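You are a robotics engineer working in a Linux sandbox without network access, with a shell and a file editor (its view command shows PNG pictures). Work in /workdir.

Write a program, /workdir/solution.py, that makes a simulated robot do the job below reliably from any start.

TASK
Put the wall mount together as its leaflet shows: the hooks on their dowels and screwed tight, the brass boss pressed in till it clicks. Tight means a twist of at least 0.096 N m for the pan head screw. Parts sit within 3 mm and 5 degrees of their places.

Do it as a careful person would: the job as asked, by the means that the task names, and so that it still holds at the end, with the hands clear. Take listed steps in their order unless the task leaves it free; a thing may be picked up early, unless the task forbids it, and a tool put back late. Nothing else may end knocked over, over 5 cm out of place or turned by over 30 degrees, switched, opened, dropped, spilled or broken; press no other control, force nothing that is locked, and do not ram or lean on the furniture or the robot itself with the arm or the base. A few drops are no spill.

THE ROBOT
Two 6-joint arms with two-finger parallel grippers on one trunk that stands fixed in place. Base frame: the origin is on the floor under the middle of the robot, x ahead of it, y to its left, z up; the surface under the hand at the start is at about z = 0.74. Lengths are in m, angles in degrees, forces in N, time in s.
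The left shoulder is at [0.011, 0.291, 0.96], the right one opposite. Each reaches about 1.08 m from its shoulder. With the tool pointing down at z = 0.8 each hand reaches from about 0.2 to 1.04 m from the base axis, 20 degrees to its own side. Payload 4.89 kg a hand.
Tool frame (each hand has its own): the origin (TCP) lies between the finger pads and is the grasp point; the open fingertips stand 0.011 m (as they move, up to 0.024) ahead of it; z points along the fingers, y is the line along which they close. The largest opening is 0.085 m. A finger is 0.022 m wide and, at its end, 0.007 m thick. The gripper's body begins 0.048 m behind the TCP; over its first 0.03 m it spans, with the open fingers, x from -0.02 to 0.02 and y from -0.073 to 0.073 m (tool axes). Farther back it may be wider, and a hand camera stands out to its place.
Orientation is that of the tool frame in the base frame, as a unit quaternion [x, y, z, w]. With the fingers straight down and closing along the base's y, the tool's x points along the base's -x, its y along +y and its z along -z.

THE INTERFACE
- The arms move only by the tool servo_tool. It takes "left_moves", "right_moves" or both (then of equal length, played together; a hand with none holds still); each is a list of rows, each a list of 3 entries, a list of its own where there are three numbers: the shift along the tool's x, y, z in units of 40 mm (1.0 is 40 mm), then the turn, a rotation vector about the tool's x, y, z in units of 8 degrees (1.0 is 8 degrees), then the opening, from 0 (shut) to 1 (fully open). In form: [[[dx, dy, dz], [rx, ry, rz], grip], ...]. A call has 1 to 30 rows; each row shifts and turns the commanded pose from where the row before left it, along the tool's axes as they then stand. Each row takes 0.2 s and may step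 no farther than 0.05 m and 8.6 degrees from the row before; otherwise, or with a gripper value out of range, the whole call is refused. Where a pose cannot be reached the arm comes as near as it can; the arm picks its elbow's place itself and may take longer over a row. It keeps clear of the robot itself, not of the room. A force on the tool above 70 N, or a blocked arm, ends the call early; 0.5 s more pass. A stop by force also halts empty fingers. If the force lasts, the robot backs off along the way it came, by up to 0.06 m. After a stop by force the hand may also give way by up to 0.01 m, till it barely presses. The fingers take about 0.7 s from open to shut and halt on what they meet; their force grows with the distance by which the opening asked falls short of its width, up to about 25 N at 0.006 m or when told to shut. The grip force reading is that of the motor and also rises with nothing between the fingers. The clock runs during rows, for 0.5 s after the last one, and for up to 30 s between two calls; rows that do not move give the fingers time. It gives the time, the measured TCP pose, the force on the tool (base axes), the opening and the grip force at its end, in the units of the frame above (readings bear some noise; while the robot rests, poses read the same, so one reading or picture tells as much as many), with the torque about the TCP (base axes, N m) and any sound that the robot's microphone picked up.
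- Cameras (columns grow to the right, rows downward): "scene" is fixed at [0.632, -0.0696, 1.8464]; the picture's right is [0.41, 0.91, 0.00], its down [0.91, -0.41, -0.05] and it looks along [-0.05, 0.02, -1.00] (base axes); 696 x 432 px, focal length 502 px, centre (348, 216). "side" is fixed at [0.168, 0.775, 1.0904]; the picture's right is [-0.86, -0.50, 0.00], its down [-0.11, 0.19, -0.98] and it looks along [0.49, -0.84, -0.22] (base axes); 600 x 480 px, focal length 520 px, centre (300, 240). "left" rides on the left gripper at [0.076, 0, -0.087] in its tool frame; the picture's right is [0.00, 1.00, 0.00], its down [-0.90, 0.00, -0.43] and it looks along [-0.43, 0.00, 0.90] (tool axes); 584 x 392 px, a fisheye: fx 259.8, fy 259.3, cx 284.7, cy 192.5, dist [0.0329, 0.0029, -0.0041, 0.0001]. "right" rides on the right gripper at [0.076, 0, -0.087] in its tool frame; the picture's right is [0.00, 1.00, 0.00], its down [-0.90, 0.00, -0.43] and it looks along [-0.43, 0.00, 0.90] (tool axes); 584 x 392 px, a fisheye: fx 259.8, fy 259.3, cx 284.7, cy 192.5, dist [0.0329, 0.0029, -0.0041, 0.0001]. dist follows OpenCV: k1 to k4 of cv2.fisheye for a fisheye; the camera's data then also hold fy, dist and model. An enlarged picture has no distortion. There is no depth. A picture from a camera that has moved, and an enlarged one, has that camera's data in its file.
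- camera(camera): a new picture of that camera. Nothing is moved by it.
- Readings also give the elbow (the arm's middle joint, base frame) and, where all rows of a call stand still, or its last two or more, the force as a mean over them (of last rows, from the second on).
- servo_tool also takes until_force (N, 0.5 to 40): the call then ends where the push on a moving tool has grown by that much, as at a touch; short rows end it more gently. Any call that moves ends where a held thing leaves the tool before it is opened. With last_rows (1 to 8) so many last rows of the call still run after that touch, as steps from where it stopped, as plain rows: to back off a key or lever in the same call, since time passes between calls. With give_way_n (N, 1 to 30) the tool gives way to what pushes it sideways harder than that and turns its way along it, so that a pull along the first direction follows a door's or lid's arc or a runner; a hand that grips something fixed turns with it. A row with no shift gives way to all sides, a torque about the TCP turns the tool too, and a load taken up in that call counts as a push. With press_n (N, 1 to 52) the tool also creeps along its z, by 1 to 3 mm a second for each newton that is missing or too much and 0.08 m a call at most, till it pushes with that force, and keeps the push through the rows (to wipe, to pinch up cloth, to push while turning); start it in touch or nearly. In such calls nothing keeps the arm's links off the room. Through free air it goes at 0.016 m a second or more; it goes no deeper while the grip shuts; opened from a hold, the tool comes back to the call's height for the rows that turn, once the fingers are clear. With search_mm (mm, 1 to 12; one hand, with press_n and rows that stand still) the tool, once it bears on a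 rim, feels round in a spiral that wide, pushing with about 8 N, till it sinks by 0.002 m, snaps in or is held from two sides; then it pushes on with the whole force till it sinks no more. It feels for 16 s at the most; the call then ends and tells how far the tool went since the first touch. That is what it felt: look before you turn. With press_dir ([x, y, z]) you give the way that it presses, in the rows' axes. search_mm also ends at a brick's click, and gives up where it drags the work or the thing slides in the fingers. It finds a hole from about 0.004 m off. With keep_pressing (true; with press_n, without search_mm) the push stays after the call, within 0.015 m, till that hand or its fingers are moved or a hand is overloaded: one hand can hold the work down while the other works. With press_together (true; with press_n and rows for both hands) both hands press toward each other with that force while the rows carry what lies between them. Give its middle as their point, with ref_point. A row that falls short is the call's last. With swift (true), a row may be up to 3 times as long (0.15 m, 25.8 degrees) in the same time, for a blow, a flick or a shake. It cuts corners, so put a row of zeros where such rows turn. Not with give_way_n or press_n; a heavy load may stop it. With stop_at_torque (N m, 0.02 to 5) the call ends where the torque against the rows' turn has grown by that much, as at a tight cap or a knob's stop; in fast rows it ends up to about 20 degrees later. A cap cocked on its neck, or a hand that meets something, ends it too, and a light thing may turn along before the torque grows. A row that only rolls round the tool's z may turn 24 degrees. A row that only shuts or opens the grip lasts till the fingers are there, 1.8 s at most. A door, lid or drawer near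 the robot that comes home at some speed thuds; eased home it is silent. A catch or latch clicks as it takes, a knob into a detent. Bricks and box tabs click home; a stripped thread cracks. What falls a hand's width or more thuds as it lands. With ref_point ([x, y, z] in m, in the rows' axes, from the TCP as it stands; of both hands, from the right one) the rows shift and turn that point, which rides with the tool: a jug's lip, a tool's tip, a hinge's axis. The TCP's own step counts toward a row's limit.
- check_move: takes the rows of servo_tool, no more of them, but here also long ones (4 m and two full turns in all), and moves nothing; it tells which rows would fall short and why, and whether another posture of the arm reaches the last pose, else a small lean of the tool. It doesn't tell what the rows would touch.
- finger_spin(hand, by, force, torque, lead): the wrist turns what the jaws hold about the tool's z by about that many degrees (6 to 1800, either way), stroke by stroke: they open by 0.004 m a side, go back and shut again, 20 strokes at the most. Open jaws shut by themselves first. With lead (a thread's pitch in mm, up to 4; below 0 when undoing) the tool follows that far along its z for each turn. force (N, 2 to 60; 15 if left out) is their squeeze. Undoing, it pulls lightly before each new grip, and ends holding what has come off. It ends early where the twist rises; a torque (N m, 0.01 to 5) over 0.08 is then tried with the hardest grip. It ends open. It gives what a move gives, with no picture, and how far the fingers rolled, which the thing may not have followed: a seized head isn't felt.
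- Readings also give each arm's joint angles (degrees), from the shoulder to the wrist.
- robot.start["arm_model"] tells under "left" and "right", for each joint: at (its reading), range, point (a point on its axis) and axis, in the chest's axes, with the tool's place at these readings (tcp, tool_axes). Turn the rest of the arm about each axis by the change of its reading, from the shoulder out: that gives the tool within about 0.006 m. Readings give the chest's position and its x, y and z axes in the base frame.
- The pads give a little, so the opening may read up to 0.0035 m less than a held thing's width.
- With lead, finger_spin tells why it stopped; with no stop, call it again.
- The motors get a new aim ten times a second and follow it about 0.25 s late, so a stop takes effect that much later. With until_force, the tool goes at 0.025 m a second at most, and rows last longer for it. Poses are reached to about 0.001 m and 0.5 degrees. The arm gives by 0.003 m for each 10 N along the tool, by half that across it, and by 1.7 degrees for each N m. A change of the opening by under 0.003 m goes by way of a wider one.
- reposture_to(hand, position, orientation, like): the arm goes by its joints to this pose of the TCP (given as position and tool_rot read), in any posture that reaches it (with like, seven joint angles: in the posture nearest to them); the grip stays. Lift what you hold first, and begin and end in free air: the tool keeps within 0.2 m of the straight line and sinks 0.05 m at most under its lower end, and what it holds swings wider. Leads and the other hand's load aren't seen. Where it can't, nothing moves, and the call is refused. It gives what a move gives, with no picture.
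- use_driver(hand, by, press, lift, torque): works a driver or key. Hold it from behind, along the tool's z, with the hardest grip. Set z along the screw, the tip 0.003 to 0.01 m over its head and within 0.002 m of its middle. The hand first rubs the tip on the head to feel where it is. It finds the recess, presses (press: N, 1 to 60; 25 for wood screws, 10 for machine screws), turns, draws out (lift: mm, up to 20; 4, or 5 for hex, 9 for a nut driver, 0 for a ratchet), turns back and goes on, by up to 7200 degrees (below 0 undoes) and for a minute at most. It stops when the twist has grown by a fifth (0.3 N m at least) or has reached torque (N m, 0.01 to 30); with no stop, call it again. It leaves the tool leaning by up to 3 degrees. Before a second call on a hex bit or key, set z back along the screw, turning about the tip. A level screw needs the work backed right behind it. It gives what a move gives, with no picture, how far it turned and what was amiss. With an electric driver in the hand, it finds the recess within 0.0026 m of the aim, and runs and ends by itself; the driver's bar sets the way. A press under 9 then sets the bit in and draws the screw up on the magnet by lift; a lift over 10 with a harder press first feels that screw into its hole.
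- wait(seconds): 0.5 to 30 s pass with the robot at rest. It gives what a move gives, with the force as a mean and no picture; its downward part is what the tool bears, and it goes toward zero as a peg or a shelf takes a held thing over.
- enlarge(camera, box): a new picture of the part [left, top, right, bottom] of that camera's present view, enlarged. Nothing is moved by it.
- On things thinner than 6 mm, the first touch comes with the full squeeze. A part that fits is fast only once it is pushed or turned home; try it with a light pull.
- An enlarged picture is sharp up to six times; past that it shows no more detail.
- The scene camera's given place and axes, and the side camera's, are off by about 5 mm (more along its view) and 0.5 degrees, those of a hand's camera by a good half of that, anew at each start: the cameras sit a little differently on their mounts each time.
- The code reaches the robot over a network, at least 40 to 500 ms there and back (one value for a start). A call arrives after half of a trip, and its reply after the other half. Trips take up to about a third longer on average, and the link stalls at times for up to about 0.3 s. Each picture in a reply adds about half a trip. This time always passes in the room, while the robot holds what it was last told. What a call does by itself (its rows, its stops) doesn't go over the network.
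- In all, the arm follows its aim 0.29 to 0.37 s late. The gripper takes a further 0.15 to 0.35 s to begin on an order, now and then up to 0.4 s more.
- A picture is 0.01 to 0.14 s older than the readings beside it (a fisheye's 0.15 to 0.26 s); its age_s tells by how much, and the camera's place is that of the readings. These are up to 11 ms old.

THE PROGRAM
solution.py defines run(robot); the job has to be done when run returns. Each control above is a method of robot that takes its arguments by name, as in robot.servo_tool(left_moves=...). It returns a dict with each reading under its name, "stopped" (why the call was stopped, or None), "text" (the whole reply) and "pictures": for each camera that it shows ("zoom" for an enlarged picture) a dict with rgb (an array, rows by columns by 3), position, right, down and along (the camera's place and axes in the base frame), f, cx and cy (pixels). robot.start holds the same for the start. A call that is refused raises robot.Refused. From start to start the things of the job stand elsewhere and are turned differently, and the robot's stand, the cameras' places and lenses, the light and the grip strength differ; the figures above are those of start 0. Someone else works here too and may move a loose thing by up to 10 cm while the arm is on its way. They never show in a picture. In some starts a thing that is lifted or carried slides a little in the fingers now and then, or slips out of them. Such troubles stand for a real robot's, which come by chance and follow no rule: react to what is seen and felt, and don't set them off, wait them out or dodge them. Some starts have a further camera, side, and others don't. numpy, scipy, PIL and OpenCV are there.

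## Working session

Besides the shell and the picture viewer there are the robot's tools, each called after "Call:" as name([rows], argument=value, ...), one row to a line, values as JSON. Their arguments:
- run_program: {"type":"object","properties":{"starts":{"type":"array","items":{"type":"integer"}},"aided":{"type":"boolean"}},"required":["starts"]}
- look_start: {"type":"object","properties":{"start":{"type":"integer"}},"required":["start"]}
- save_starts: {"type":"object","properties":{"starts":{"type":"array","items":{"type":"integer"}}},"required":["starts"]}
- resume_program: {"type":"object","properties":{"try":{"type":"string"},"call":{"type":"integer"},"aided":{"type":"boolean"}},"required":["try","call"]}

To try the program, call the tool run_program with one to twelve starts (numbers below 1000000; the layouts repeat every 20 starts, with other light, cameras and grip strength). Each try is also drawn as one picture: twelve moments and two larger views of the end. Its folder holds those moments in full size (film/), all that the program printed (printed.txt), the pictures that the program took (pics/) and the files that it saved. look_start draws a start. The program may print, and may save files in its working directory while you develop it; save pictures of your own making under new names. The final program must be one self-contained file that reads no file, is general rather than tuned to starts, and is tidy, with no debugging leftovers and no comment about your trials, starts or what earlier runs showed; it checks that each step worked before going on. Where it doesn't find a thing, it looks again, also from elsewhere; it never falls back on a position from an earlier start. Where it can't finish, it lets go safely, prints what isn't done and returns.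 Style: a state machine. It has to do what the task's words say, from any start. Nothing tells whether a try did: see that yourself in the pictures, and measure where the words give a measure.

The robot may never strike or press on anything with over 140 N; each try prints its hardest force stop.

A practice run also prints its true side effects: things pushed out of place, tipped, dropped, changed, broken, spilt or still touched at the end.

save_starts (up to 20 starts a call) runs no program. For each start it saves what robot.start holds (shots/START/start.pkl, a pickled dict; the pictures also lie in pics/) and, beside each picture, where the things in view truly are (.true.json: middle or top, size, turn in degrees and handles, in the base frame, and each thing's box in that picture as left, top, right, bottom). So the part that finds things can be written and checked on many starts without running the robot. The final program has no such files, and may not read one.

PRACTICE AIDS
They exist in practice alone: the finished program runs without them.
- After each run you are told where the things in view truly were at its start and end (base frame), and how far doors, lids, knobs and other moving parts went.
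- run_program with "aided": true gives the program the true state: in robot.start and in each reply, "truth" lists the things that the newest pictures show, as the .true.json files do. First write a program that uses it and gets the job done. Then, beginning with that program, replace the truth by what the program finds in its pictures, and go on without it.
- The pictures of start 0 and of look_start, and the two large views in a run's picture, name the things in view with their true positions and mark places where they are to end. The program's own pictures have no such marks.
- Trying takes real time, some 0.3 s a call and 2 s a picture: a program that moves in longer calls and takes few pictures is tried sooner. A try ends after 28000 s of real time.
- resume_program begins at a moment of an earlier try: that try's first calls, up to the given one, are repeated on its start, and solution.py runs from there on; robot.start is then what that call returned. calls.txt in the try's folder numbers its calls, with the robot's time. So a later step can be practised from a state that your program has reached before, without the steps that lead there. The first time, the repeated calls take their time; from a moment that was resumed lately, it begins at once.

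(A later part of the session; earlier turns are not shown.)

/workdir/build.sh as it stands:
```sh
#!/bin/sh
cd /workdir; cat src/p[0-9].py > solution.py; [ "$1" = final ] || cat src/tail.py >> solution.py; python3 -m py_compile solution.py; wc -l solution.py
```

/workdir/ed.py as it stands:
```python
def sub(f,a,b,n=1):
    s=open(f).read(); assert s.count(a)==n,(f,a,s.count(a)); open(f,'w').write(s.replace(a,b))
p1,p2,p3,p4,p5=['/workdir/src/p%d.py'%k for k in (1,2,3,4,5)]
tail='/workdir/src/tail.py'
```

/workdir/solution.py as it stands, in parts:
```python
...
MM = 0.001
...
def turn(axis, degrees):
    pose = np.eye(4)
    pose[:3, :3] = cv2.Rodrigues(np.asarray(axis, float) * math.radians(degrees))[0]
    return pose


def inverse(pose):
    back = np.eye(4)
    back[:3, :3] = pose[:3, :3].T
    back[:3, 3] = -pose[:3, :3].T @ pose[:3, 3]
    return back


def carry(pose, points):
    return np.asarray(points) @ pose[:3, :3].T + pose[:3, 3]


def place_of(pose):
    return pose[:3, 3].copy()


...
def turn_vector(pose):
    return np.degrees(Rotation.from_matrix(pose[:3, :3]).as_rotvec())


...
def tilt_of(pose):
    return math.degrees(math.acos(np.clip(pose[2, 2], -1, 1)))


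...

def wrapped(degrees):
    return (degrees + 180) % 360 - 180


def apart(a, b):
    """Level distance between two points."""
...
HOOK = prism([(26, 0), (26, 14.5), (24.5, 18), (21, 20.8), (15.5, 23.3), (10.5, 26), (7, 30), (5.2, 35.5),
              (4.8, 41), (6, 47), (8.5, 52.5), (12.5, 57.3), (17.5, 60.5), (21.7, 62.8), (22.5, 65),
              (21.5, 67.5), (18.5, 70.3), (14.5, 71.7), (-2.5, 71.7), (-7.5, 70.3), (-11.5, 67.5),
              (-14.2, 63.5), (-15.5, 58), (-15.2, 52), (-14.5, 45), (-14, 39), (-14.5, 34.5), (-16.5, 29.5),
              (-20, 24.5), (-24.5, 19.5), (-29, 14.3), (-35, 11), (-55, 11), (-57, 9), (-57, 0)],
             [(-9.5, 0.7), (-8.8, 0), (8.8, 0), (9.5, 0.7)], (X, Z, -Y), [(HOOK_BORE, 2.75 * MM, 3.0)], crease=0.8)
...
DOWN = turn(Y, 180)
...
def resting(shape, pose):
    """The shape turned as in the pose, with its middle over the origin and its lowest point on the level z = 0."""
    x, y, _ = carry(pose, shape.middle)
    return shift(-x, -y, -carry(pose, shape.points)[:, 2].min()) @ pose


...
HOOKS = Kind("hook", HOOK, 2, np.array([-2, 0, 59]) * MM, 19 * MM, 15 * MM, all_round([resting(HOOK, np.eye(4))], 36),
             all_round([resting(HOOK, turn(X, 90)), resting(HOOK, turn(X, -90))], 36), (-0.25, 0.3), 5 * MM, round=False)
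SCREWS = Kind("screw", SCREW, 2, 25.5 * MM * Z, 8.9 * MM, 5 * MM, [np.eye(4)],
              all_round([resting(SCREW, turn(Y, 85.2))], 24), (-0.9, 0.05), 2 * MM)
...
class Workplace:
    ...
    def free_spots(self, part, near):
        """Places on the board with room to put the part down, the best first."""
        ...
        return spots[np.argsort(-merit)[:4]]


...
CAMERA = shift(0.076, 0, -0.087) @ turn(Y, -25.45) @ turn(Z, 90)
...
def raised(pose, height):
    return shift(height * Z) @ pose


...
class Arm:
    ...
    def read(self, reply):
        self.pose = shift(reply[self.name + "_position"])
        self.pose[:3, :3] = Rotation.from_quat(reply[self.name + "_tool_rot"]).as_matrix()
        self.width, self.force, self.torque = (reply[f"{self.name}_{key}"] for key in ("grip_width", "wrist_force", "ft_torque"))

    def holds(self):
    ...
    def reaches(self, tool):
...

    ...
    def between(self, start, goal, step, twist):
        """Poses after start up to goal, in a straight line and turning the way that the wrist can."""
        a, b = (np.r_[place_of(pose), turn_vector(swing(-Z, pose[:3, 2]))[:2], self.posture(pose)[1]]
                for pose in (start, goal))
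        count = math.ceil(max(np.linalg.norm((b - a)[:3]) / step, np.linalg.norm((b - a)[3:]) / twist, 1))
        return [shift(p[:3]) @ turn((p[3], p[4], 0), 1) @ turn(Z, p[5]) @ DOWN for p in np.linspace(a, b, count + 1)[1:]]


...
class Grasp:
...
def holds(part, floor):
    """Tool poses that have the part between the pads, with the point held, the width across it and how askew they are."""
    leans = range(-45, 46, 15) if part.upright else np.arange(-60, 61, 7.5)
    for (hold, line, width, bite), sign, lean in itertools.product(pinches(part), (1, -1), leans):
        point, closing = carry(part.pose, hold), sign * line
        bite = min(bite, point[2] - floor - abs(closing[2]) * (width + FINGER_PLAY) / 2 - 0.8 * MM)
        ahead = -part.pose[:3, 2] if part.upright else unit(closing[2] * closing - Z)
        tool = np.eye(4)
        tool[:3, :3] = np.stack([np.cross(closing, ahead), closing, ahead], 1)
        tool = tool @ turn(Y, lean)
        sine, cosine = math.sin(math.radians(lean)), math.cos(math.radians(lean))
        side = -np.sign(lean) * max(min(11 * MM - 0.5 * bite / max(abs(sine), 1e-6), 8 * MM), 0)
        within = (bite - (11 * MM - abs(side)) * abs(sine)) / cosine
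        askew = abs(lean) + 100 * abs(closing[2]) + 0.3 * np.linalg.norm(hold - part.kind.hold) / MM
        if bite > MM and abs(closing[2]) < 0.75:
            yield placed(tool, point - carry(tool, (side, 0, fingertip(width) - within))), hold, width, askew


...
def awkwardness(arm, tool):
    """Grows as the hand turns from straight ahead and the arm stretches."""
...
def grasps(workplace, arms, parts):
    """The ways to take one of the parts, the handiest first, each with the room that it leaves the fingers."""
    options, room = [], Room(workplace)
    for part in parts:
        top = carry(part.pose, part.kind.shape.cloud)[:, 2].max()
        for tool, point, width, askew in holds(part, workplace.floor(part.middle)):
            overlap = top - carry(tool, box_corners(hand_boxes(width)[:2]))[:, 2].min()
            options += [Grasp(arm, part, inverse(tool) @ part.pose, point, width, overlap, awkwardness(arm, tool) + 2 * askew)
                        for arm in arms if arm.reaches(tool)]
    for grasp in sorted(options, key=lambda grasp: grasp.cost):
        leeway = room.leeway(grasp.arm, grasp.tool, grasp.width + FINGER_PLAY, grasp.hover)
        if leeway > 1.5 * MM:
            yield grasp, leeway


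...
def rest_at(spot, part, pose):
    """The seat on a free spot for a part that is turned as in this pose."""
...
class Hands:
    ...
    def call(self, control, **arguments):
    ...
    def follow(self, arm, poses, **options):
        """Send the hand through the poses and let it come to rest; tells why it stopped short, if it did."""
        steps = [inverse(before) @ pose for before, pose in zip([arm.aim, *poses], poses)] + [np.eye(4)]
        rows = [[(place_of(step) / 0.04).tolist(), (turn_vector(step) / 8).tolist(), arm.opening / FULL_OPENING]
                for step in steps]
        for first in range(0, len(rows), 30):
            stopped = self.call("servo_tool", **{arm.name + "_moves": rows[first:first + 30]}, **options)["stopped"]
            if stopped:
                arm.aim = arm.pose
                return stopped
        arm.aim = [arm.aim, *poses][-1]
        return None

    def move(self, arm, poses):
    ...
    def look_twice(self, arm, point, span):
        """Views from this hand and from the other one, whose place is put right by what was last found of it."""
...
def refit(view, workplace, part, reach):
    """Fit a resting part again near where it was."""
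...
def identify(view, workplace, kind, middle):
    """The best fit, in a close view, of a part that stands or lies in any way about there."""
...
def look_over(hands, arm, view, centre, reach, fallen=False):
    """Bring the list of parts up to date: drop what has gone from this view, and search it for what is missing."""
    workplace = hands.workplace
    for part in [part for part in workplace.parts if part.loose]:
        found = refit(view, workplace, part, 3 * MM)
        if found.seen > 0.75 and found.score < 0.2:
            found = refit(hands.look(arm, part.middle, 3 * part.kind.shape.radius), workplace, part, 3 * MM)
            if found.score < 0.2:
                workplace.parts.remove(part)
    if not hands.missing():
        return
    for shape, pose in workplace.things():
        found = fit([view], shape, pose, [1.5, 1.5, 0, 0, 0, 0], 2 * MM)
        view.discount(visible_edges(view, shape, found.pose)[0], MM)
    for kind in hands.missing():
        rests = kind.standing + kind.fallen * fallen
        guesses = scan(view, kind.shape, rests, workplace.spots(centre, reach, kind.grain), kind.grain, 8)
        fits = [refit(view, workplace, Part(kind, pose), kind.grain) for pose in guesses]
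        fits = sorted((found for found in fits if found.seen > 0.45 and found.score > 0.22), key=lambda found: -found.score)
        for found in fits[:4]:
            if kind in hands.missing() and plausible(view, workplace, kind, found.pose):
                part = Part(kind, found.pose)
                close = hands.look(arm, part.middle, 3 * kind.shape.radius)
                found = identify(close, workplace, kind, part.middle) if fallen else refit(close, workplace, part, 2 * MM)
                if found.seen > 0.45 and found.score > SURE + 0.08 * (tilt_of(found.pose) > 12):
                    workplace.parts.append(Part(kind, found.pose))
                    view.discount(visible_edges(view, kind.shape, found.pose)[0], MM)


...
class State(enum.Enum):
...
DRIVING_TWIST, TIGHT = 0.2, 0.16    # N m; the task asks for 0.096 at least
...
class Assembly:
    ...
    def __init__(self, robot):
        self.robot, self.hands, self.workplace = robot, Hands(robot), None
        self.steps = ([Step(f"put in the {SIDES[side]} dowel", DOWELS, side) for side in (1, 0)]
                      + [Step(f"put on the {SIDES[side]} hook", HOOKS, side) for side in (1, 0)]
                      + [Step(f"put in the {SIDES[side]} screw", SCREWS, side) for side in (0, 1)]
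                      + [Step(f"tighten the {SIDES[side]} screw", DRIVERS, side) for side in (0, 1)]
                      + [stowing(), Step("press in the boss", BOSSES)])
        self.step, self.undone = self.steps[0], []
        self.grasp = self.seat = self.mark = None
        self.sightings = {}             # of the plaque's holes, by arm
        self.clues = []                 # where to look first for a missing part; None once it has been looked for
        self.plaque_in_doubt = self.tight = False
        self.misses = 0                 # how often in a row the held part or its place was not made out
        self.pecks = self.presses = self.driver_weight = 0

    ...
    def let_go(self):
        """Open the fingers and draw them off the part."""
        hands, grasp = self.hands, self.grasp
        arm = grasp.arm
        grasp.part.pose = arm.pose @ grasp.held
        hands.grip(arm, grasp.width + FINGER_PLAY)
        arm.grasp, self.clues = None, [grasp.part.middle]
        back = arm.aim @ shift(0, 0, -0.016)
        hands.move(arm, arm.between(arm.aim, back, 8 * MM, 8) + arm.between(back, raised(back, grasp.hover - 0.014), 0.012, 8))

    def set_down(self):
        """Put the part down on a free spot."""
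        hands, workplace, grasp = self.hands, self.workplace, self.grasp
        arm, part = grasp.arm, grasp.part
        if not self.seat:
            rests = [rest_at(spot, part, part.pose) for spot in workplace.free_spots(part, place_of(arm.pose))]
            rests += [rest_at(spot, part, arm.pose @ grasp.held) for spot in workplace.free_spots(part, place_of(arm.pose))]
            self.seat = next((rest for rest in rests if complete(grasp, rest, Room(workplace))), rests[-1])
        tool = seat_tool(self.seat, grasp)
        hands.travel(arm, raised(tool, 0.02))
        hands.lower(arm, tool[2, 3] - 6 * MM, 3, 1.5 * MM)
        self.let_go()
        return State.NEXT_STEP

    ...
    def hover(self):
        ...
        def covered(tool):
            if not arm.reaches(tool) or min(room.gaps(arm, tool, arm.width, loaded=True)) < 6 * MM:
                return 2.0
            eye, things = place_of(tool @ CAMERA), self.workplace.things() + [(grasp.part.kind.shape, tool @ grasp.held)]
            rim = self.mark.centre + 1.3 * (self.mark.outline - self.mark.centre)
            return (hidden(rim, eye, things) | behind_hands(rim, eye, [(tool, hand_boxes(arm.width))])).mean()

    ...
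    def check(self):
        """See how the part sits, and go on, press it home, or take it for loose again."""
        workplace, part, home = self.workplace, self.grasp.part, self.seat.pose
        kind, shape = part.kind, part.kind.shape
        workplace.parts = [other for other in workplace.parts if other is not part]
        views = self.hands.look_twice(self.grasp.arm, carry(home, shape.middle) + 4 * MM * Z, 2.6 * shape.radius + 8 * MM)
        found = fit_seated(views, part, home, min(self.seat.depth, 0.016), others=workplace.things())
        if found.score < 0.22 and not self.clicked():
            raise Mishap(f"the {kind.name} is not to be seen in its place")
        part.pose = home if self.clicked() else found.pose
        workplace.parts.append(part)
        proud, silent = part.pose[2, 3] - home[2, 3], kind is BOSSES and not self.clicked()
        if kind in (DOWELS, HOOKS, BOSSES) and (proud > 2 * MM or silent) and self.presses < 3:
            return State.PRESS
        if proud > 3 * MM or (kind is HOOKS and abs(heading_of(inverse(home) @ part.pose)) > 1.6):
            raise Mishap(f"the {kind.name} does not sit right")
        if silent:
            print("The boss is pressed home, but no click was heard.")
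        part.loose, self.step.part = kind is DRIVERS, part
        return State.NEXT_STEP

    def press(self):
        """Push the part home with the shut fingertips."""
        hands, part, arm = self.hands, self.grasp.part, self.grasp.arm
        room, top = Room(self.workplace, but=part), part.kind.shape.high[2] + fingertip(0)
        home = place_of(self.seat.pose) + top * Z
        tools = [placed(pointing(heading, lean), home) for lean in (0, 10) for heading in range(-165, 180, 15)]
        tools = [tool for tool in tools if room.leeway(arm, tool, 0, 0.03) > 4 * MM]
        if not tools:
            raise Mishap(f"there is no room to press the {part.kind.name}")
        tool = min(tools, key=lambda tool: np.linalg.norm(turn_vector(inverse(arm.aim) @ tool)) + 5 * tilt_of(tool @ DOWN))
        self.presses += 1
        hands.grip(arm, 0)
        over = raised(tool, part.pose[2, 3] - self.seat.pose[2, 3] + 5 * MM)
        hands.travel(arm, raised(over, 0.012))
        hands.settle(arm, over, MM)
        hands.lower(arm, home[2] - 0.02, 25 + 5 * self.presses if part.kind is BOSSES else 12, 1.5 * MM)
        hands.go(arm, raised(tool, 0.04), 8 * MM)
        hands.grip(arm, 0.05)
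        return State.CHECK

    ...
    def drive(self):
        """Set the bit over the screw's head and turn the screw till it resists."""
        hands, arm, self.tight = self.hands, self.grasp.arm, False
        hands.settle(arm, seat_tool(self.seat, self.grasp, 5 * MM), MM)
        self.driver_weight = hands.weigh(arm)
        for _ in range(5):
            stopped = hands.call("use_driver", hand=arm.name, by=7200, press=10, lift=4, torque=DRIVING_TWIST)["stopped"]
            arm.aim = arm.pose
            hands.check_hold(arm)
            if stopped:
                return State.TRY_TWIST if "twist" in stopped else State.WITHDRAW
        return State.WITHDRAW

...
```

```bash
cd /workdir && cp -r src src_v4 && cat > e4.py <<'E'
from ed import *
sub(p1,'''def wrapped(degrees):
    return (degrees + 180) % 360 - 180


''','')
sub(p3,'''resting(HOOK, turn(X, -90))], 36), (-0.25, 0.3), 5 * MM, round=False)''','''resting(HOOK, turn(X, -90))], 36),
             (-0.25, 0.3), 5 * MM, round=False)''')
sub(p3,'''        self.width, self.force, self.torque = (reply[f"{self.name}_{key}"] for key in ("grip_width", "wrist_force", "ft_torque"))
''','''        self.width = reply[self.name + "_grip_width"]
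        self.force, self.torque = reply[self.name + "_wrist_force"], reply[self.name + "_ft_torque"]
''')
sub(p3,'''@ DOWN for p in np.linspace(a, b, count + 1)[1:]]''','''@ DOWN
                for p in np.linspace(a, b, count + 1)[1:]]''')
sub(p3,'Tool poses that have the part between the pads, with the point held, the width across it and how askew they are.','Tool poses with the part between the pads, each with the point held, the width there and how askew it is.')
sub(p3,'''            options += [Grasp(arm, part, inverse(tool) @ part.pose, point, width, overlap, awkwardness(arm, tool) + 2 * askew)
                        for arm in arms if arm.reaches(tool)]''','''            options += [Grasp(arm, part, inverse(tool) @ part.pose, point, width, overlap,
                              awkwardness(arm, tool) + 2 * askew) for arm in arms if arm.reaches(tool)]''')
sub(p4,'''        fits = sorted((found for found in fits if found.seen > 0.45 and found.score > 0.22), key=lambda found: -found.score)
        for found in fits[:4]:''','''        fits = [found for found in fits if found.seen > 0.45 and found.score > 0.22]
        for found in sorted(fits, key=lambda found: -found.score)[:4]:''')
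sub(p4,'''                found = identify(close, workplace, kind, part.middle) if fallen else refit(close, workplace, part, 2 * MM)
''','''                found = (identify(close, workplace, kind, part.middle) if fallen
                         else refit(close, workplace, part, 2 * MM))
''')
sub(p5,'''        hands.move(arm, arm.between(arm.aim, back, 8 * MM, 8) + arm.between(back, raised(back, grasp.hover - 0.014), 0.012, 8))
''','''        clear = raised(back, grasp.hover - 0.014)
        hands.move(arm, arm.between(arm.aim, back, 8 * MM, 8) + arm.between(back, clear, 0.012, 8))
''')
sub(p5,'''            rests = [rest_at(spot, part, part.pose) for spot in workplace.free_spots(part, place_of(arm.pose))]
            rests += [rest_at(spot, part, arm.pose @ grasp.held) for spot in workplace.free_spots(part, place_of(arm.pose))]
''','''            spots = workplace.free_spots(part, place_of(arm.pose))
            rests = [rest_at(spot, part, pose) for pose in (part.pose, arm.pose @ grasp.held) for spot in spots]
''')
sub(p5,'''            eye, things = place_of(tool @ CAMERA), self.workplace.things() + [(grasp.part.kind.shape, tool @ grasp.held)]
''','''            eye = place_of(tool @ CAMERA)
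            things = self.workplace.things() + [(grasp.part.kind.shape, tool @ grasp.held)]
''')
sub(p5,'''        views = self.hands.look_twice(self.grasp.arm, carry(home, shape.middle) + 4 * MM * Z, 2.6 * shape.radius + 8 * MM)
''','''        centre = carry(home, shape.middle) + 4 * MM * Z
        views = self.hands.look_twice(self.grasp.arm, centre, 2.6 * shape.radius + 8 * MM)
''')
sub(p5,'''        tool = min(tools, key=lambda tool: np.linalg.norm(turn_vector(inverse(arm.aim) @ tool)) + 5 * tilt_of(tool @ DOWN))
''','''        costs = [np.linalg.norm(turn_vector(inverse(arm.aim) @ tool)) + 5 * tilt_of(tool @ DOWN) for tool in tools]
        tool = tools[np.argmin(costs)]
''')
sub(p5,'''            stopped = hands.call("use_driver", hand=arm.name, by=7200, press=10, lift=4, torque=DRIVING_TWIST)["stopped"]
''','''            reply = hands.call("use_driver", hand=arm.name, by=7200, press=10, lift=4, torque=DRIVING_TWIST)
''')
sub(p5,'''            if stopped:
                return State.TRY_TWIST if "twist" in stopped else State.WITHDRAW''','''            if reply["stopped"]:
                return State.TRY_TWIST if "twist" in reply["stopped"] else State.WITHDRAW''')
sub(p5,"# how often in a row the held part or its place was not made out","# how often in a row aiming went wrong; the next look is then from elsewhere")
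E
python3 e4.py; echo "
def wrapped(d): return (d+180)%360-180" >> dev.py; ./build.sh final; awk 'length>120' solution.py; grep -h "use_dr" runs/018*/log.txt | grep -o "'stopped': '[^']*'" | sed 's/[0-9.]\+/N/g' | sort | uniq -c; grep -h -B1 "twist True" runs/018*/log.txt | head -3; for s in runs/018*; do awk '/== TRY_TWIST/{f=1;o=""} f&&/press_n/{match($0,/T\[[^]]*\]/); t=substr($0,RSTART+2,RLENGTH-3); n=split(t,a," "); o=o" "a[n]} /twist (True|False)/{print o; f=0}' $s/log.txt; done | cut -c1-150
```

```text
1882 solution.py
      2 'stopped': 'it turns freely and follows no thread'
      3 'stopped': 'the bit has left its recess'
     24 'stopped': 'the twist has grown'
 559.6         err [0.1 0.2 0. ] [-0.1  -0.17  0.16]
 559.6 twist True
--
 -0.02 -0.01 0. -0.01 0.03 0.01 0.02 0.04 0.14 0.3
 -0.05 -0.01 0.01 -0.04 -0.02 0.04 0.04 0.02 0.01 0.03 0.31
 0. 0. 0. 0.01 0.01 0.03 0.02 -0.01 0.04 0.08 0.23
 0.03 -0.01 -0.03 0.01 0.04 0. 0.02 0.1 0.3
 0.03 0.01 0.01 0.01 0.01 0.02 0.04 0.03 0.02 0.05 0.32
 -0.02 0.07 0.02 -0.02 -0.01 0.01 0.04 0.02 -0.01 -0.02 0.03 0.33
 0. 0.01 0.01 0.04 0.02 -0.01 0.04 0.02 0.25
 0.03 0.01 0.02 0. 0.06 0. 0.06 0. 0.03 0.21
 -0.01 0. 0.02 -0.03 0.02 0. 0.02 0. -0.01 0.04 0.1 0.35
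 -0.02 0.01 0.01 -0.01 0. -0.01 0.01 0.02 0.01 0.02 0.15 0.4
 -0.03 0.02 -0.02 -0.01 -0.02 0. 0.02 0.05 0.33
 0.03 0.01 0.02 0.01 0.01 0.04 0.01 0.01 -0.02 -0.04 0.04 0.28
 -0.01 0.02 0. 0.02 -0.02 0.03 0.11 0.37
 0.01 0. 0. -0.01 -0.08 0.01 0.01 0.01 0. 0.03 0.11 0.33
 0.02 0.06 -0.01 -0.01 -0.03 0.02 0.05 0.03 0.01 0. 0.06 0.2
 -0.01 0.01 0.03 0.02 -0.01 0.02 -0.01 -0.01 0.06 0.04 0.24
 0.02 0. 0.03 0.02 0.03 0.03 0.02 0.04 0.03 0.03 0.41
 0.04 0.02 0. -0.01 -0.02 -0.01 0.03 0.03 0.24
 0.02 0.03 0. 0.02 -0.01 0.06 0.04 0.02 0. 0.02 0.24
 0.02 0. -0.04 0. 0. 0. 0.06 0.42
 -0.03 0. -0.01 -0.02 0. 0. 0.02 0.01 0. 0.02 0.06 0.16 0.31
 -0.03 0.02 -0.04 -0.01 -0.02 0. 0.04 0. -0.01 -0.01 0.04 0.19
 -0.02 0.01 0.01 -0.01 -0.02 -0.03 0.02 0. -0.01 0.07 0.35
 -0.03 -0.01 0. 0.04 0.01 0.03 -0.04 0.01 0.02 0.01 0.03 0.37
```

```bash
cd /workdir && grep -ho "'heard': '[^']*'" runs/01[678]*/log.txt | sort | uniq -c; tail -5 solution.py; md5sum solution.py; cp solution.py final_v1.py
```

```text
     30 'heard': 'snap'
      1 'heard': 'thud'
        return State.DONE


def run(robot):
    Assembly(robot).run()
d36dab65e919e0edd980a97f75d8e73c  solution.py
```

Call:
run_program(starts=[106,110,114,115,116,117,118,119,120,121,123,125])

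```text
start 106: the program ran to its end; ended at 804 s after 281 calls; force stops 0; side effects: none; picture: runs/020_start106/film.png
truly, at the start (base frame, m): beech dowel middle [0.603, 0.174, 0.767], turned -170.0 degrees; pine hook middle [0.61, 0.071, 0.788], turned -16.0 degrees; beech dowel middle [0.605, 0.228, 0.767], turned -180.0 degrees; pine hook middle [0.648, -0.056, 0.788], turned -10.0 degrees; pan head screw middle [0.607, -0.27, 0.766], turned -164.0 degrees; pan head screw middle [0.653, -0.473, 0.766], turned -172.0 degrees; brass boss middle [0.654, -0.215, 0.762], turned -143.0 degrees; amber screwdriver middle [0.828, -0.479, 0.837], turned -90.0 degrees; pointed oiled plaque middle [0.763, -0.15, 0.761], turned -90.0 degrees; wall mount project board middle [0.838, -0.15, 0.771], turned -90.0 degrees; wall mount leaflet middle [1.0, -0.15, 0.885], turned -90.0 degrees
truly, at the end (base frame, m): beech dowel middle [0.767, -0.222, 0.771], turned -170.0 degrees; pine hook middle [0.751, -0.078, 0.807], turned -89.0 degrees; beech dowel middle [0.767, -0.078, 0.771], turned 175.0 degrees; pine hook middle [0.751, -0.222, 0.807], turned -90.0 degrees; pan head screw middle [0.722, -0.078, 0.773], turned 179.0 degrees; pan head screw middle [0.722, -0.222, 0.773], turned 175.0 degrees; brass boss middle [0.75, -0.15, 0.773], turned 156.0 degrees

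start 110: the program ran to its end; ended at 791 s after 316 calls; force stops 0; side effects: none; picture: runs/020_start110/film.png
truly, at the start (base frame, m): beech dowel middle [0.582, 0.199, 0.767], turned 63.0 degrees; pine hook middle [0.666, 0.454, 0.788], turned -82.0 degrees; beech dowel middle [0.614, 0.422, 0.767], turned 102.0 degrees; pine hook middle [0.844, 0.418, 0.788], turned 115.0 degrees; pan head screw middle [0.6, -0.152, 0.766], turned 164.0 degrees; pan head screw middle [0.846, -0.17, 0.766], turned -56.0 degrees; brass boss middle [0.619, -0.305, 0.762], turned -35.0 degrees; amber screwdriver middle [0.828, -0.279, 0.837], turned -90.0 degrees; pointed oiled plaque middle [0.763, 0.05, 0.761], turned -90.0 degrees
truly, at the end (base frame, m): beech dowel middle [0.768, 0.123, 0.771], turned 55.0 degrees; pine hook middle [0.751, -0.021, 0.807], turned -90.0 degrees; beech dowel middle [0.767, -0.021, 0.771], turned 102.0 degrees; pine hook middle [0.753, 0.123, 0.807], turned -90.0 degrees; pan head screw middle [0.723, 0.123, 0.773], turned 145.0 degrees; pan head screw middle [0.722, -0.021, 0.773], turned -89.0 degrees; brass boss middle [0.751, 0.051, 0.773], turned 25.0 degrees

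start 114: the program ran to its end; ended at 893 s after 338 calls; force stops 0; side effects: none; picture: runs/020_start114/film.png
truly, at the start (base frame, m): beech dowel middle [0.682, 0.38, 0.767], turned -117.0 degrees; pine hook middle [0.527, 0.3, 0.788], turned 37.0 degrees; beech dowel middle [0.462, 0.142, 0.767], turned 108.0 degrees; pine hook middle [0.411, 0.282, 0.788], turned 26.0 degrees; pan head screw middle [0.496, -0.313, 0.766], turned -54.0 degrees; pan head screw middle [0.508, -0.171, 0.766], turned -85.0 degrees; brass boss middle [0.444, -0.102, 0.762], turned -131.0 degrees; amber screwdriver middle [0.628, -0.279, 0.837], turned -90.0 degrees; pointed oiled plaque middle [0.563, 0.05, 0.761], turned -90.0 degrees; wall mount project board middle [0.638, 0.05, 0.771], turned -90.0 degrees; wall mount leaflet middle [0.8, 0.05, 0.885], turned -90.0 degrees
truly, at the end (base frame, m): beech dowel middle [0.568, 0.12, 0.771], turned -124.0 degrees; pine hook middle [0.553, 0.121, 0.807], turned -90.0 degrees; beech dowel middle [0.567, -0.023, 0.771], turned 102.0 degrees; pine hook middle [0.552, -0.023, 0.807], turned -91.0 degrees; pan head screw middle [0.523, 0.121, 0.773], turned -70.0 degrees; pan head screw middle [0.522, -0.023, 0.773], turned -93.0 degrees; brass boss middle [0.551, 0.049, 0.773], turned 160.0 degrees; amber screwdriver middle [0.628, -0.28, 0.837], turned -87.0 degrees; folded blue t-shirt middle [0.649, 0.687, 0.771], turned -89.0 degrees; folded blue t-shirt middle [0.647, 0.679, 0.75], turned -91.0 degrees
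Setback while about to press in the boss: the boss is not where it was

start 115: the program ran to its end; ended at 927 s after 345 calls; force stops 0; side effects: none; picture: runs/020_start115/film.png
truly, at the start (base frame, m): beech dowel middle [0.601, -0.045, 0.767], turned -102.0 degrees; pine hook middle [0.627, 0.183, 0.788], turned -24.0 degrees; beech dowel middle [0.775, 0.357, 0.767], turned 24.0 degrees; pine hook middle [0.857, 0.386, 0.788], turned -19.0 degrees; pan head screw middle [0.656, -0.214, 0.766], turned -132.0 degrees; pan head screw middle [0.648, -0.366, 0.766], turned 122.0 degrees; brass boss middle [0.741, -0.372, 0.762], turned -171.0 degrees; amber screwdriver middle [0.828, -0.329, 0.837], turned -90.0 degrees; pointed oiled plaque middle [0.763, 0.0, 0.761], turned -90.0 degrees
truly, at the end (base frame, m): beech dowel middle [0.767, -0.074, 0.771], turned -101.0 degrees; pine hook middle [0.751, -0.074, 0.807], turned -90.0 degrees; beech dowel middle [0.767, 0.07, 0.771], turned 33.0 degrees; pine hook middle [0.751, 0.07, 0.807], turned -90.0 degrees; pan head screw middle [0.722, -0.074, 0.773], turned -146.0 degrees; pan head screw middle [0.722, 0.07, 0.773], turned 109.0 degrees; brass boss middle [0.75, -0.002, 0.773], turned -111.0 degrees
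Setback while about to tighten the right screw: the screw is not yet down and tight
Setback while about to tighten the right screw: the screwdriver has slid too far in the fingers
Setback while about to tighten the right screw: the screwdriver has to be taken anew from its stand

start 116: the program ran to its end; ended at 903 s after 353 calls; force stops 0; side effects: none; picture: runs/020_start116/film.png
truly, at the start (base frame, m): beech dowel middle [0.717, 0.419, 0.767], turned -17.0 degrees; pine hook middle [0.74, 0.292, 0.788], turned 159.0 degrees; beech dowel middle [0.597, 0.099, 0.767], turned 119.0 degrees; pine hook middle [0.789, 0.381, 0.788], turned -124.0 degrees; pan head screw middle [0.533, -0.259, 0.766], turned 160.0 degrees; pan head screw middle [0.534, -0.094, 0.766], turned 118.0 degrees; brass boss middle [0.582, 0.052, 0.762], turned -163.0 degrees; amber screwdriver middle [0.778, -0.329, 0.837], turned -90.0 degrees; pointed oiled plaque middle [0.713, 0.0, 0.761], turned -90.0 degrees; wall mount project board middle [0.788, 0.0, 0.771], turned -90.0 degrees
truly, at the end (base frame, m): beech dowel middle [0.718, 0.072, 0.771], turned -11.0 degrees; pine hook middle [0.703, 0.073, 0.807], turned -89.0 degrees; beech dowel middle [0.718, -0.072, 0.771], turned 124.0 degrees; pine hook middle [0.702, -0.071, 0.807], turned -90.0 degrees; pan head screw middle [0.674, 0.072, 0.773], turned 141.0 degrees; pan head screw middle [0.673, -0.072, 0.773], turned 91.0 degrees; brass boss middle [0.701, 0.0, 0.773], turned -103.0 degrees; amber screwdriver middle [0.779, -0.331, 0.837], turned -82.0 degrees

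start 117: the program ran to its end; ended at 819 s after 309 calls; force stops 0; side effects: none; picture: runs/020_start117/film.png
truly, at the start (base frame, m): beech dowel middle [0.643, 0.364, 0.767], turned -127.0 degrees; pine hook middle [0.63, 0.094, 0.788], turned -119.0 degrees; beech dowel middle [0.705, 0.346, 0.767], turned -79.0 degrees; pine hook middle [0.871, 0.457, 0.788], turned -145.0 degrees; pan head screw middle [0.729, -0.342, 0.766], turned -75.0 degrees; pan head screw middle [0.664, -0.052, 0.766], turned 128.0 degrees; brass boss middle [0.67, -0.325, 0.762], turned -165.0 degrees; amber screwdriver middle [0.828, -0.279, 0.837], turned -90.0 degrees; pointed oiled plaque middle [0.763, 0.05, 0.761], turned -90.0 degrees; wall mount project board middle [0.838, 0.05, 0.771], turned -90.0 degrees
truly, at the end (base frame, m): beech dowel middle [0.768, -0.025, 0.771], turned -127.0 degrees; pine hook middle [0.753, -0.025, 0.807], turned -90.0 degrees; beech dowel middle [0.768, 0.119, 0.771], turned -80.0 degrees; pine hook middle [0.753, 0.12, 0.807], turned -90.0 degrees; pan head screw middle [0.723, -0.025, 0.773], turned -92.0 degrees; pan head screw middle [0.723, 0.119, 0.773], turned -117.0 degrees; brass boss middle [0.751, 0.047, 0.773], turned 133.0 degrees
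Setback while about to press in the boss: the boss is not where it was

start 118: the program ran to its end; ended at 730 s after 272 calls; force stops 0; side effects: none; picture: runs/020_start118/film.png
truly, at the start (base frame, m): beech dowel middle [0.601, 0.293, 0.767], turned 37.0 degrees; pine hook middle [0.785, 0.278, 0.788], turned 116.0 degrees; beech dowel middle [0.726, 0.4, 0.767], turned -130.0 degrees; pine hook middle [0.835, 0.333, 0.788], turned 93.0 degrees; pan head screw middle [0.621, -0.169, 0.766], turned 81.0 degrees; pan head screw middle [0.738, -0.395, 0.766], turned 18.0 degrees; brass boss middle [0.593, 0.034, 0.762], turned -84.0 degrees; amber screwdriver middle [0.828, -0.329, 0.837], turned -90.0 degrees; pointed oiled plaque middle [0.763, 0.0, 0.761], turned -90.0 degrees; wall mount project board middle [0.838, 0.0, 0.771], turned -90.0 degrees
truly, at the end (base frame, m): beech dowel middle [0.767, -0.072, 0.771], turned 33.0 degrees; pine hook middle [0.751, -0.072, 0.807], turned -90.0 degrees; beech dowel middle [0.768, 0.071, 0.771], turned -126.0 degrees; pine hook middle [0.752, 0.071, 0.807], turned -91.0 degrees; pan head screw middle [0.723, 0.072, 0.773], turned 62.0 degrees; pan head screw middle [0.722, -0.072, 0.773], turned 1.0 degrees; brass boss middle [0.75, 0.0, 0.773], turned -24.0 degrees

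start 119: the program ran to its end; ended at 853 s after 325 calls; force stops 0; side effects: none; picture: runs/020_start119/film.png
truly, at the start (base frame, m): beech dowel middle [0.733, 0.209, 0.767], turned -162.0 degrees; pine hook middle [0.589, 0.118, 0.788], turned -46.0 degrees; beech dowel middle [0.85, 0.261, 0.767], turned -166.0 degrees; pine hook middle [0.564, 0.388, 0.788], turned 136.0 degrees; pan head screw middle [0.574, -0.069, 0.766], turned -131.0 degrees; pan head screw middle [0.775, -0.277, 0.766], turned 103.0 degrees; brass boss middle [0.678, -0.275, 0.762], turned -131.0 degrees; amber screwdriver middle [0.778, -0.329, 0.837], turned -90.0 degrees; pointed oiled plaque middle [0.713, 0.0, 0.761], turned -90.0 degrees; wall mount project board middle [0.788, 0.0, 0.771], turned -90.0 degrees; wall mount leaflet middle [0.95, 0.0, 0.885], turned -90.0 degrees
truly, at the end (base frame, m): beech dowel middle [0.717, -0.073, 0.771], turned -169.0 degrees; pine hook middle [0.702, -0.072, 0.807], turned -90.0 degrees; beech dowel middle [0.717, 0.071, 0.771], turned -170.0 degrees; pine hook middle [0.702, 0.071, 0.807], turned -90.0 degrees; pan head screw middle [0.672, 0.071, 0.773], turned -145.0 degrees; pan head screw middle [0.672, -0.073, 0.773], turned 116.0 degrees; brass boss middle [0.7, -0.001, 0.773], turned -74.0 degrees; amber screwdriver middle [0.777, -0.33, 0.837], turned -80.0 degrees

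start 120: the program ran to its end; ended at 775 s after 282 calls; force stops 0; side effects: none; picture: runs/020_start120/film.png
truly, at the start (base frame, m): beech dowel middle [0.58, -0.092, 0.767], turned 28.0 degrees; pine hook middle [0.653, 0.241, 0.788], turned -91.0 degrees; beech dowel middle [0.775, 0.162, 0.767], turned -18.0 degrees; pine hook middle [0.832, 0.3, 0.788], turned -7.0 degrees; pan head screw middle [0.53, -0.368, 0.766], turned 156.0 degrees; pan head screw middle [0.591, -0.401, 0.766], turned 75.0 degrees; brass boss middle [0.684, -0.385, 0.762], turned -14.0 degrees; amber screwdriver middle [0.778, -0.379, 0.837], turned -90.0 degrees; pointed oiled plaque middle [0.713, -0.05, 0.761], turned -90.0 degrees; wall mount project board middle [0.788, -0.05, 0.771], turned -90.0 degrees; wall mount leaflet middle [0.95, -0.05, 0.885], turned -90.0 degrees
truly, at the end (base frame, m): beech dowel middle [0.716, -0.123, 0.771], turned 32.0 degrees; pine hook middle [0.701, -0.123, 0.807], turned -90.0 degrees; beech dowel middle [0.717, 0.021, 0.771], turned -17.0 degrees; pine hook middle [0.702, 0.021, 0.807], turned -90.0 degrees; pan head screw middle [0.672, 0.021, 0.773], turned 141.0 degrees; pan head screw middle [0.672, -0.123, 0.773], turned 58.0 degrees; brass boss middle [0.7, -0.051, 0.773], turned 46.0 degrees; amber screwdriver middle [0.777, -0.381, 0.837], turned -80.0 degrees

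start 121: the program ran to its end; ended at 1344 s after 539 calls; force stops 0; side effects: none; picture: runs/020_start121/film.png
truly, at the start (base frame, m): beech dowel middle [0.543, 0.192, 0.767], turned 67.0 degrees; pine hook middle [0.537, 0.043, 0.788], turned -55.0 degrees; beech dowel middle [0.822, 0.121, 0.767], turned 145.0 degrees; pine hook middle [0.72, 0.184, 0.788], turned -115.0 degrees; pan head screw middle [0.598, -0.113, 0.766], turned 126.0 degrees; pan head screw middle [0.785, -0.313, 0.766], turned 17.0 degrees; brass boss middle [0.53, -0.2, 0.762], turned 9.0 degrees; amber screwdriver middle [0.778, -0.429, 0.837], turned -90.0 degrees; pointed oiled plaque middle [0.713, -0.1, 0.761], turned -90.0 degrees; wall mount project board middle [0.788, -0.1, 0.771], turned -90.0 degrees; wall mount leaflet middle [0.95, -0.1, 0.885], turned -90.0 degrees
truly, at the end (base frame, m): beech dowel middle [0.718, -0.174, 0.771], turned 33.0 degrees; pine hook middle [0.703, -0.174, 0.807], turned -91.0 degrees; beech dowel middle [0.717, -0.03, 0.771], turned 147.0 degrees; pine hook middle [0.701, -0.031, 0.807], turned -89.0 degrees; pan head screw middle [0.672, -0.03, 0.773], turned 114.0 degrees; pan head screw middle [0.673, -0.174, 0.773], turned 6.0 degrees; brass boss middle [0.7, -0.102, 0.773], turned -51.0 degrees; amber screwdriver middle [0.777, -0.429, 0.837], turned -65.0 degrees
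Setback while about to put in the right dowel: the dowel does not go in
Setback while about to put in the right dowel: the dowel is not to be made out between the fingers
Setback while about to tighten the right screw: the screw is not yet down and tight
Setback while about to tighten the right screw: the screwdriver has slid too far in the fingers
Setback while about to tighten the right screw: the screwdriver has to be taken anew from its stand
Setback while about to tighten the right screw: the screw is not yet down and tight
Setback while about to tighten the right screw: the screwdriver has slid too far in the fingers
Setback while about to tighten the right screw: the screwdriver has to be taken anew from its stand
Setback while about to press in the boss: no grasp takes the boss to its place

start 123: the program ran to its end; ended at 782 s after 290 calls; force stops 0; side effects: none; picture: runs/020_start123/film.png
truly, at the start (base frame, m): beech dowel middle [0.502, 0.19, 0.767], turned -24.0 degrees; pine hook middle [0.725, 0.282, 0.788], turned -88.0 degrees; beech dowel middle [0.786, 0.287, 0.767], turned -94.0 degrees; pine hook middle [0.527, 0.419, 0.788], turned 59.0 degrees; pan head screw middle [0.612, -0.263, 0.766], turned -6.0 degrees; pan head screw middle [0.695, -0.217, 0.766], turned -61.0 degrees; brass boss middle [0.549, -0.118, 0.762], turned -126.0 degrees; amber screwdriver middle [0.728, -0.279, 0.837], turned -90.0 degrees; pointed oiled plaque middle [0.663, 0.05, 0.761], turned -90.0 degrees; wall mount project board middle [0.738, 0.05, 0.771], turned -90.0 degrees
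truly, at the end (base frame, m): beech dowel middle [0.667, -0.024, 0.771], turned -25.0 degrees; pine hook middle [0.651, -0.024, 0.807], turned -91.0 degrees; beech dowel middle [0.668, 0.12, 0.771], turned 77.0 degrees; pine hook middle [0.652, 0.12, 0.807], turned -90.0 degrees; pan head screw middle [0.623, 0.12, 0.773], turned -25.0 degrees; pan head screw middle [0.622, -0.024, 0.773], turned -65.0 degrees; brass boss middle [0.65, 0.048, 0.773], turned 174.0 degrees; amber screwdriver middle [0.727, -0.282, 0.837], turned -86.0 degrees

start 125: the program ran to its end; ended at 798 s after 286 calls; force stops 0; side effects: none; picture: runs/020_start125/film.png
truly, at the start (base frame, m): beech dowel middle [0.672, 0.153, 0.767], turned -81.0 degrees; pine hook middle [0.86, 0.175, 0.788], turned 83.0 degrees; beech dowel middle [0.722, 0.336, 0.755], turned 46.0 degrees; pine hook middle [0.605, 0.124, 0.788], turned 25.0 degrees; pan head screw middle [0.688, -0.408, 0.766], turned 81.0 degrees; pan head screw middle [0.539, -0.121, 0.766], turned -112.0 degrees; brass boss middle [0.562, -0.463, 0.762], turned 139.0 degrees; amber screwdriver middle [0.778, -0.429, 0.837], turned -90.0 degrees; pointed oiled plaque middle [0.713, -0.1, 0.761], turned -90.0 degrees; wall mount project board middle [0.788, -0.1, 0.771], turned -90.0 degrees
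truly, at the end (base frame, m): beech dowel middle [0.717, -0.03, 0.771], turned -79.0 degrees; pine hook middle [0.701, -0.031, 0.807], turned -91.0 degrees; beech dowel middle [0.717, -0.174, 0.771], turned 56.0 degrees; pine hook middle [0.701, -0.175, 0.807], turned -89.0 degrees; pan head screw middle [0.672, -0.174, 0.773], turned 64.0 degrees; pan head screw middle [0.672, -0.03, 0.773], turned -141.0 degrees; brass boss middle [0.7, -0.102, 0.773], turned 77.0 degrees; amber screwdriver middle [0.779, -0.43, 0.837], turned -82.0 degrees
```

```bash
cd /workdir && ls runs/020_start106/film | tail -4; tail -4 runs/020_start106/calls.txt | cut -c1-200; grep -c "" runs/020*/printed.txt; python3 - <<'E'
from PIL import Image, ImageDraw
import glob
W=Image.new('RGB',(4*440,3*300))
for k,d in enumerate(sorted(glob.glob('runs/020_start*'))):
    im=Image.open(d+'/film.png').crop((0,600,640,1000)).resize((440,300),Image.LANCZOS); ImageDraw.Draw(im).text((5,5),d[14:],fill=(255,0,0))
    W.paste(im,(440*(k%4),300*(k//4)))
W.save('v/ends.png')
E
```

```text
08_304s.png
09_457s.png
10_671s.png
11_804s.png
278 796.0 s enlarge
279 796.2 s enlarge
280 801.1 s servo_tool
281 804.4 s servo_tool
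runs/020_start106/printed.txt:0
runs/020_start110/printed.txt:0
runs/020_start114/printed.txt:1
runs/020_start115/printed.txt:3
runs/020_start116/printed.txt:0
runs/020_start117/printed.txt:1
runs/020_start118/printed.txt:0
runs/020_start119/printed.txt:0
runs/020_start120/printed.txt:0
runs/020_start121/printed.txt:9
runs/020_start123/printed.txt:0
runs/020_start125/printed.txt:0
```

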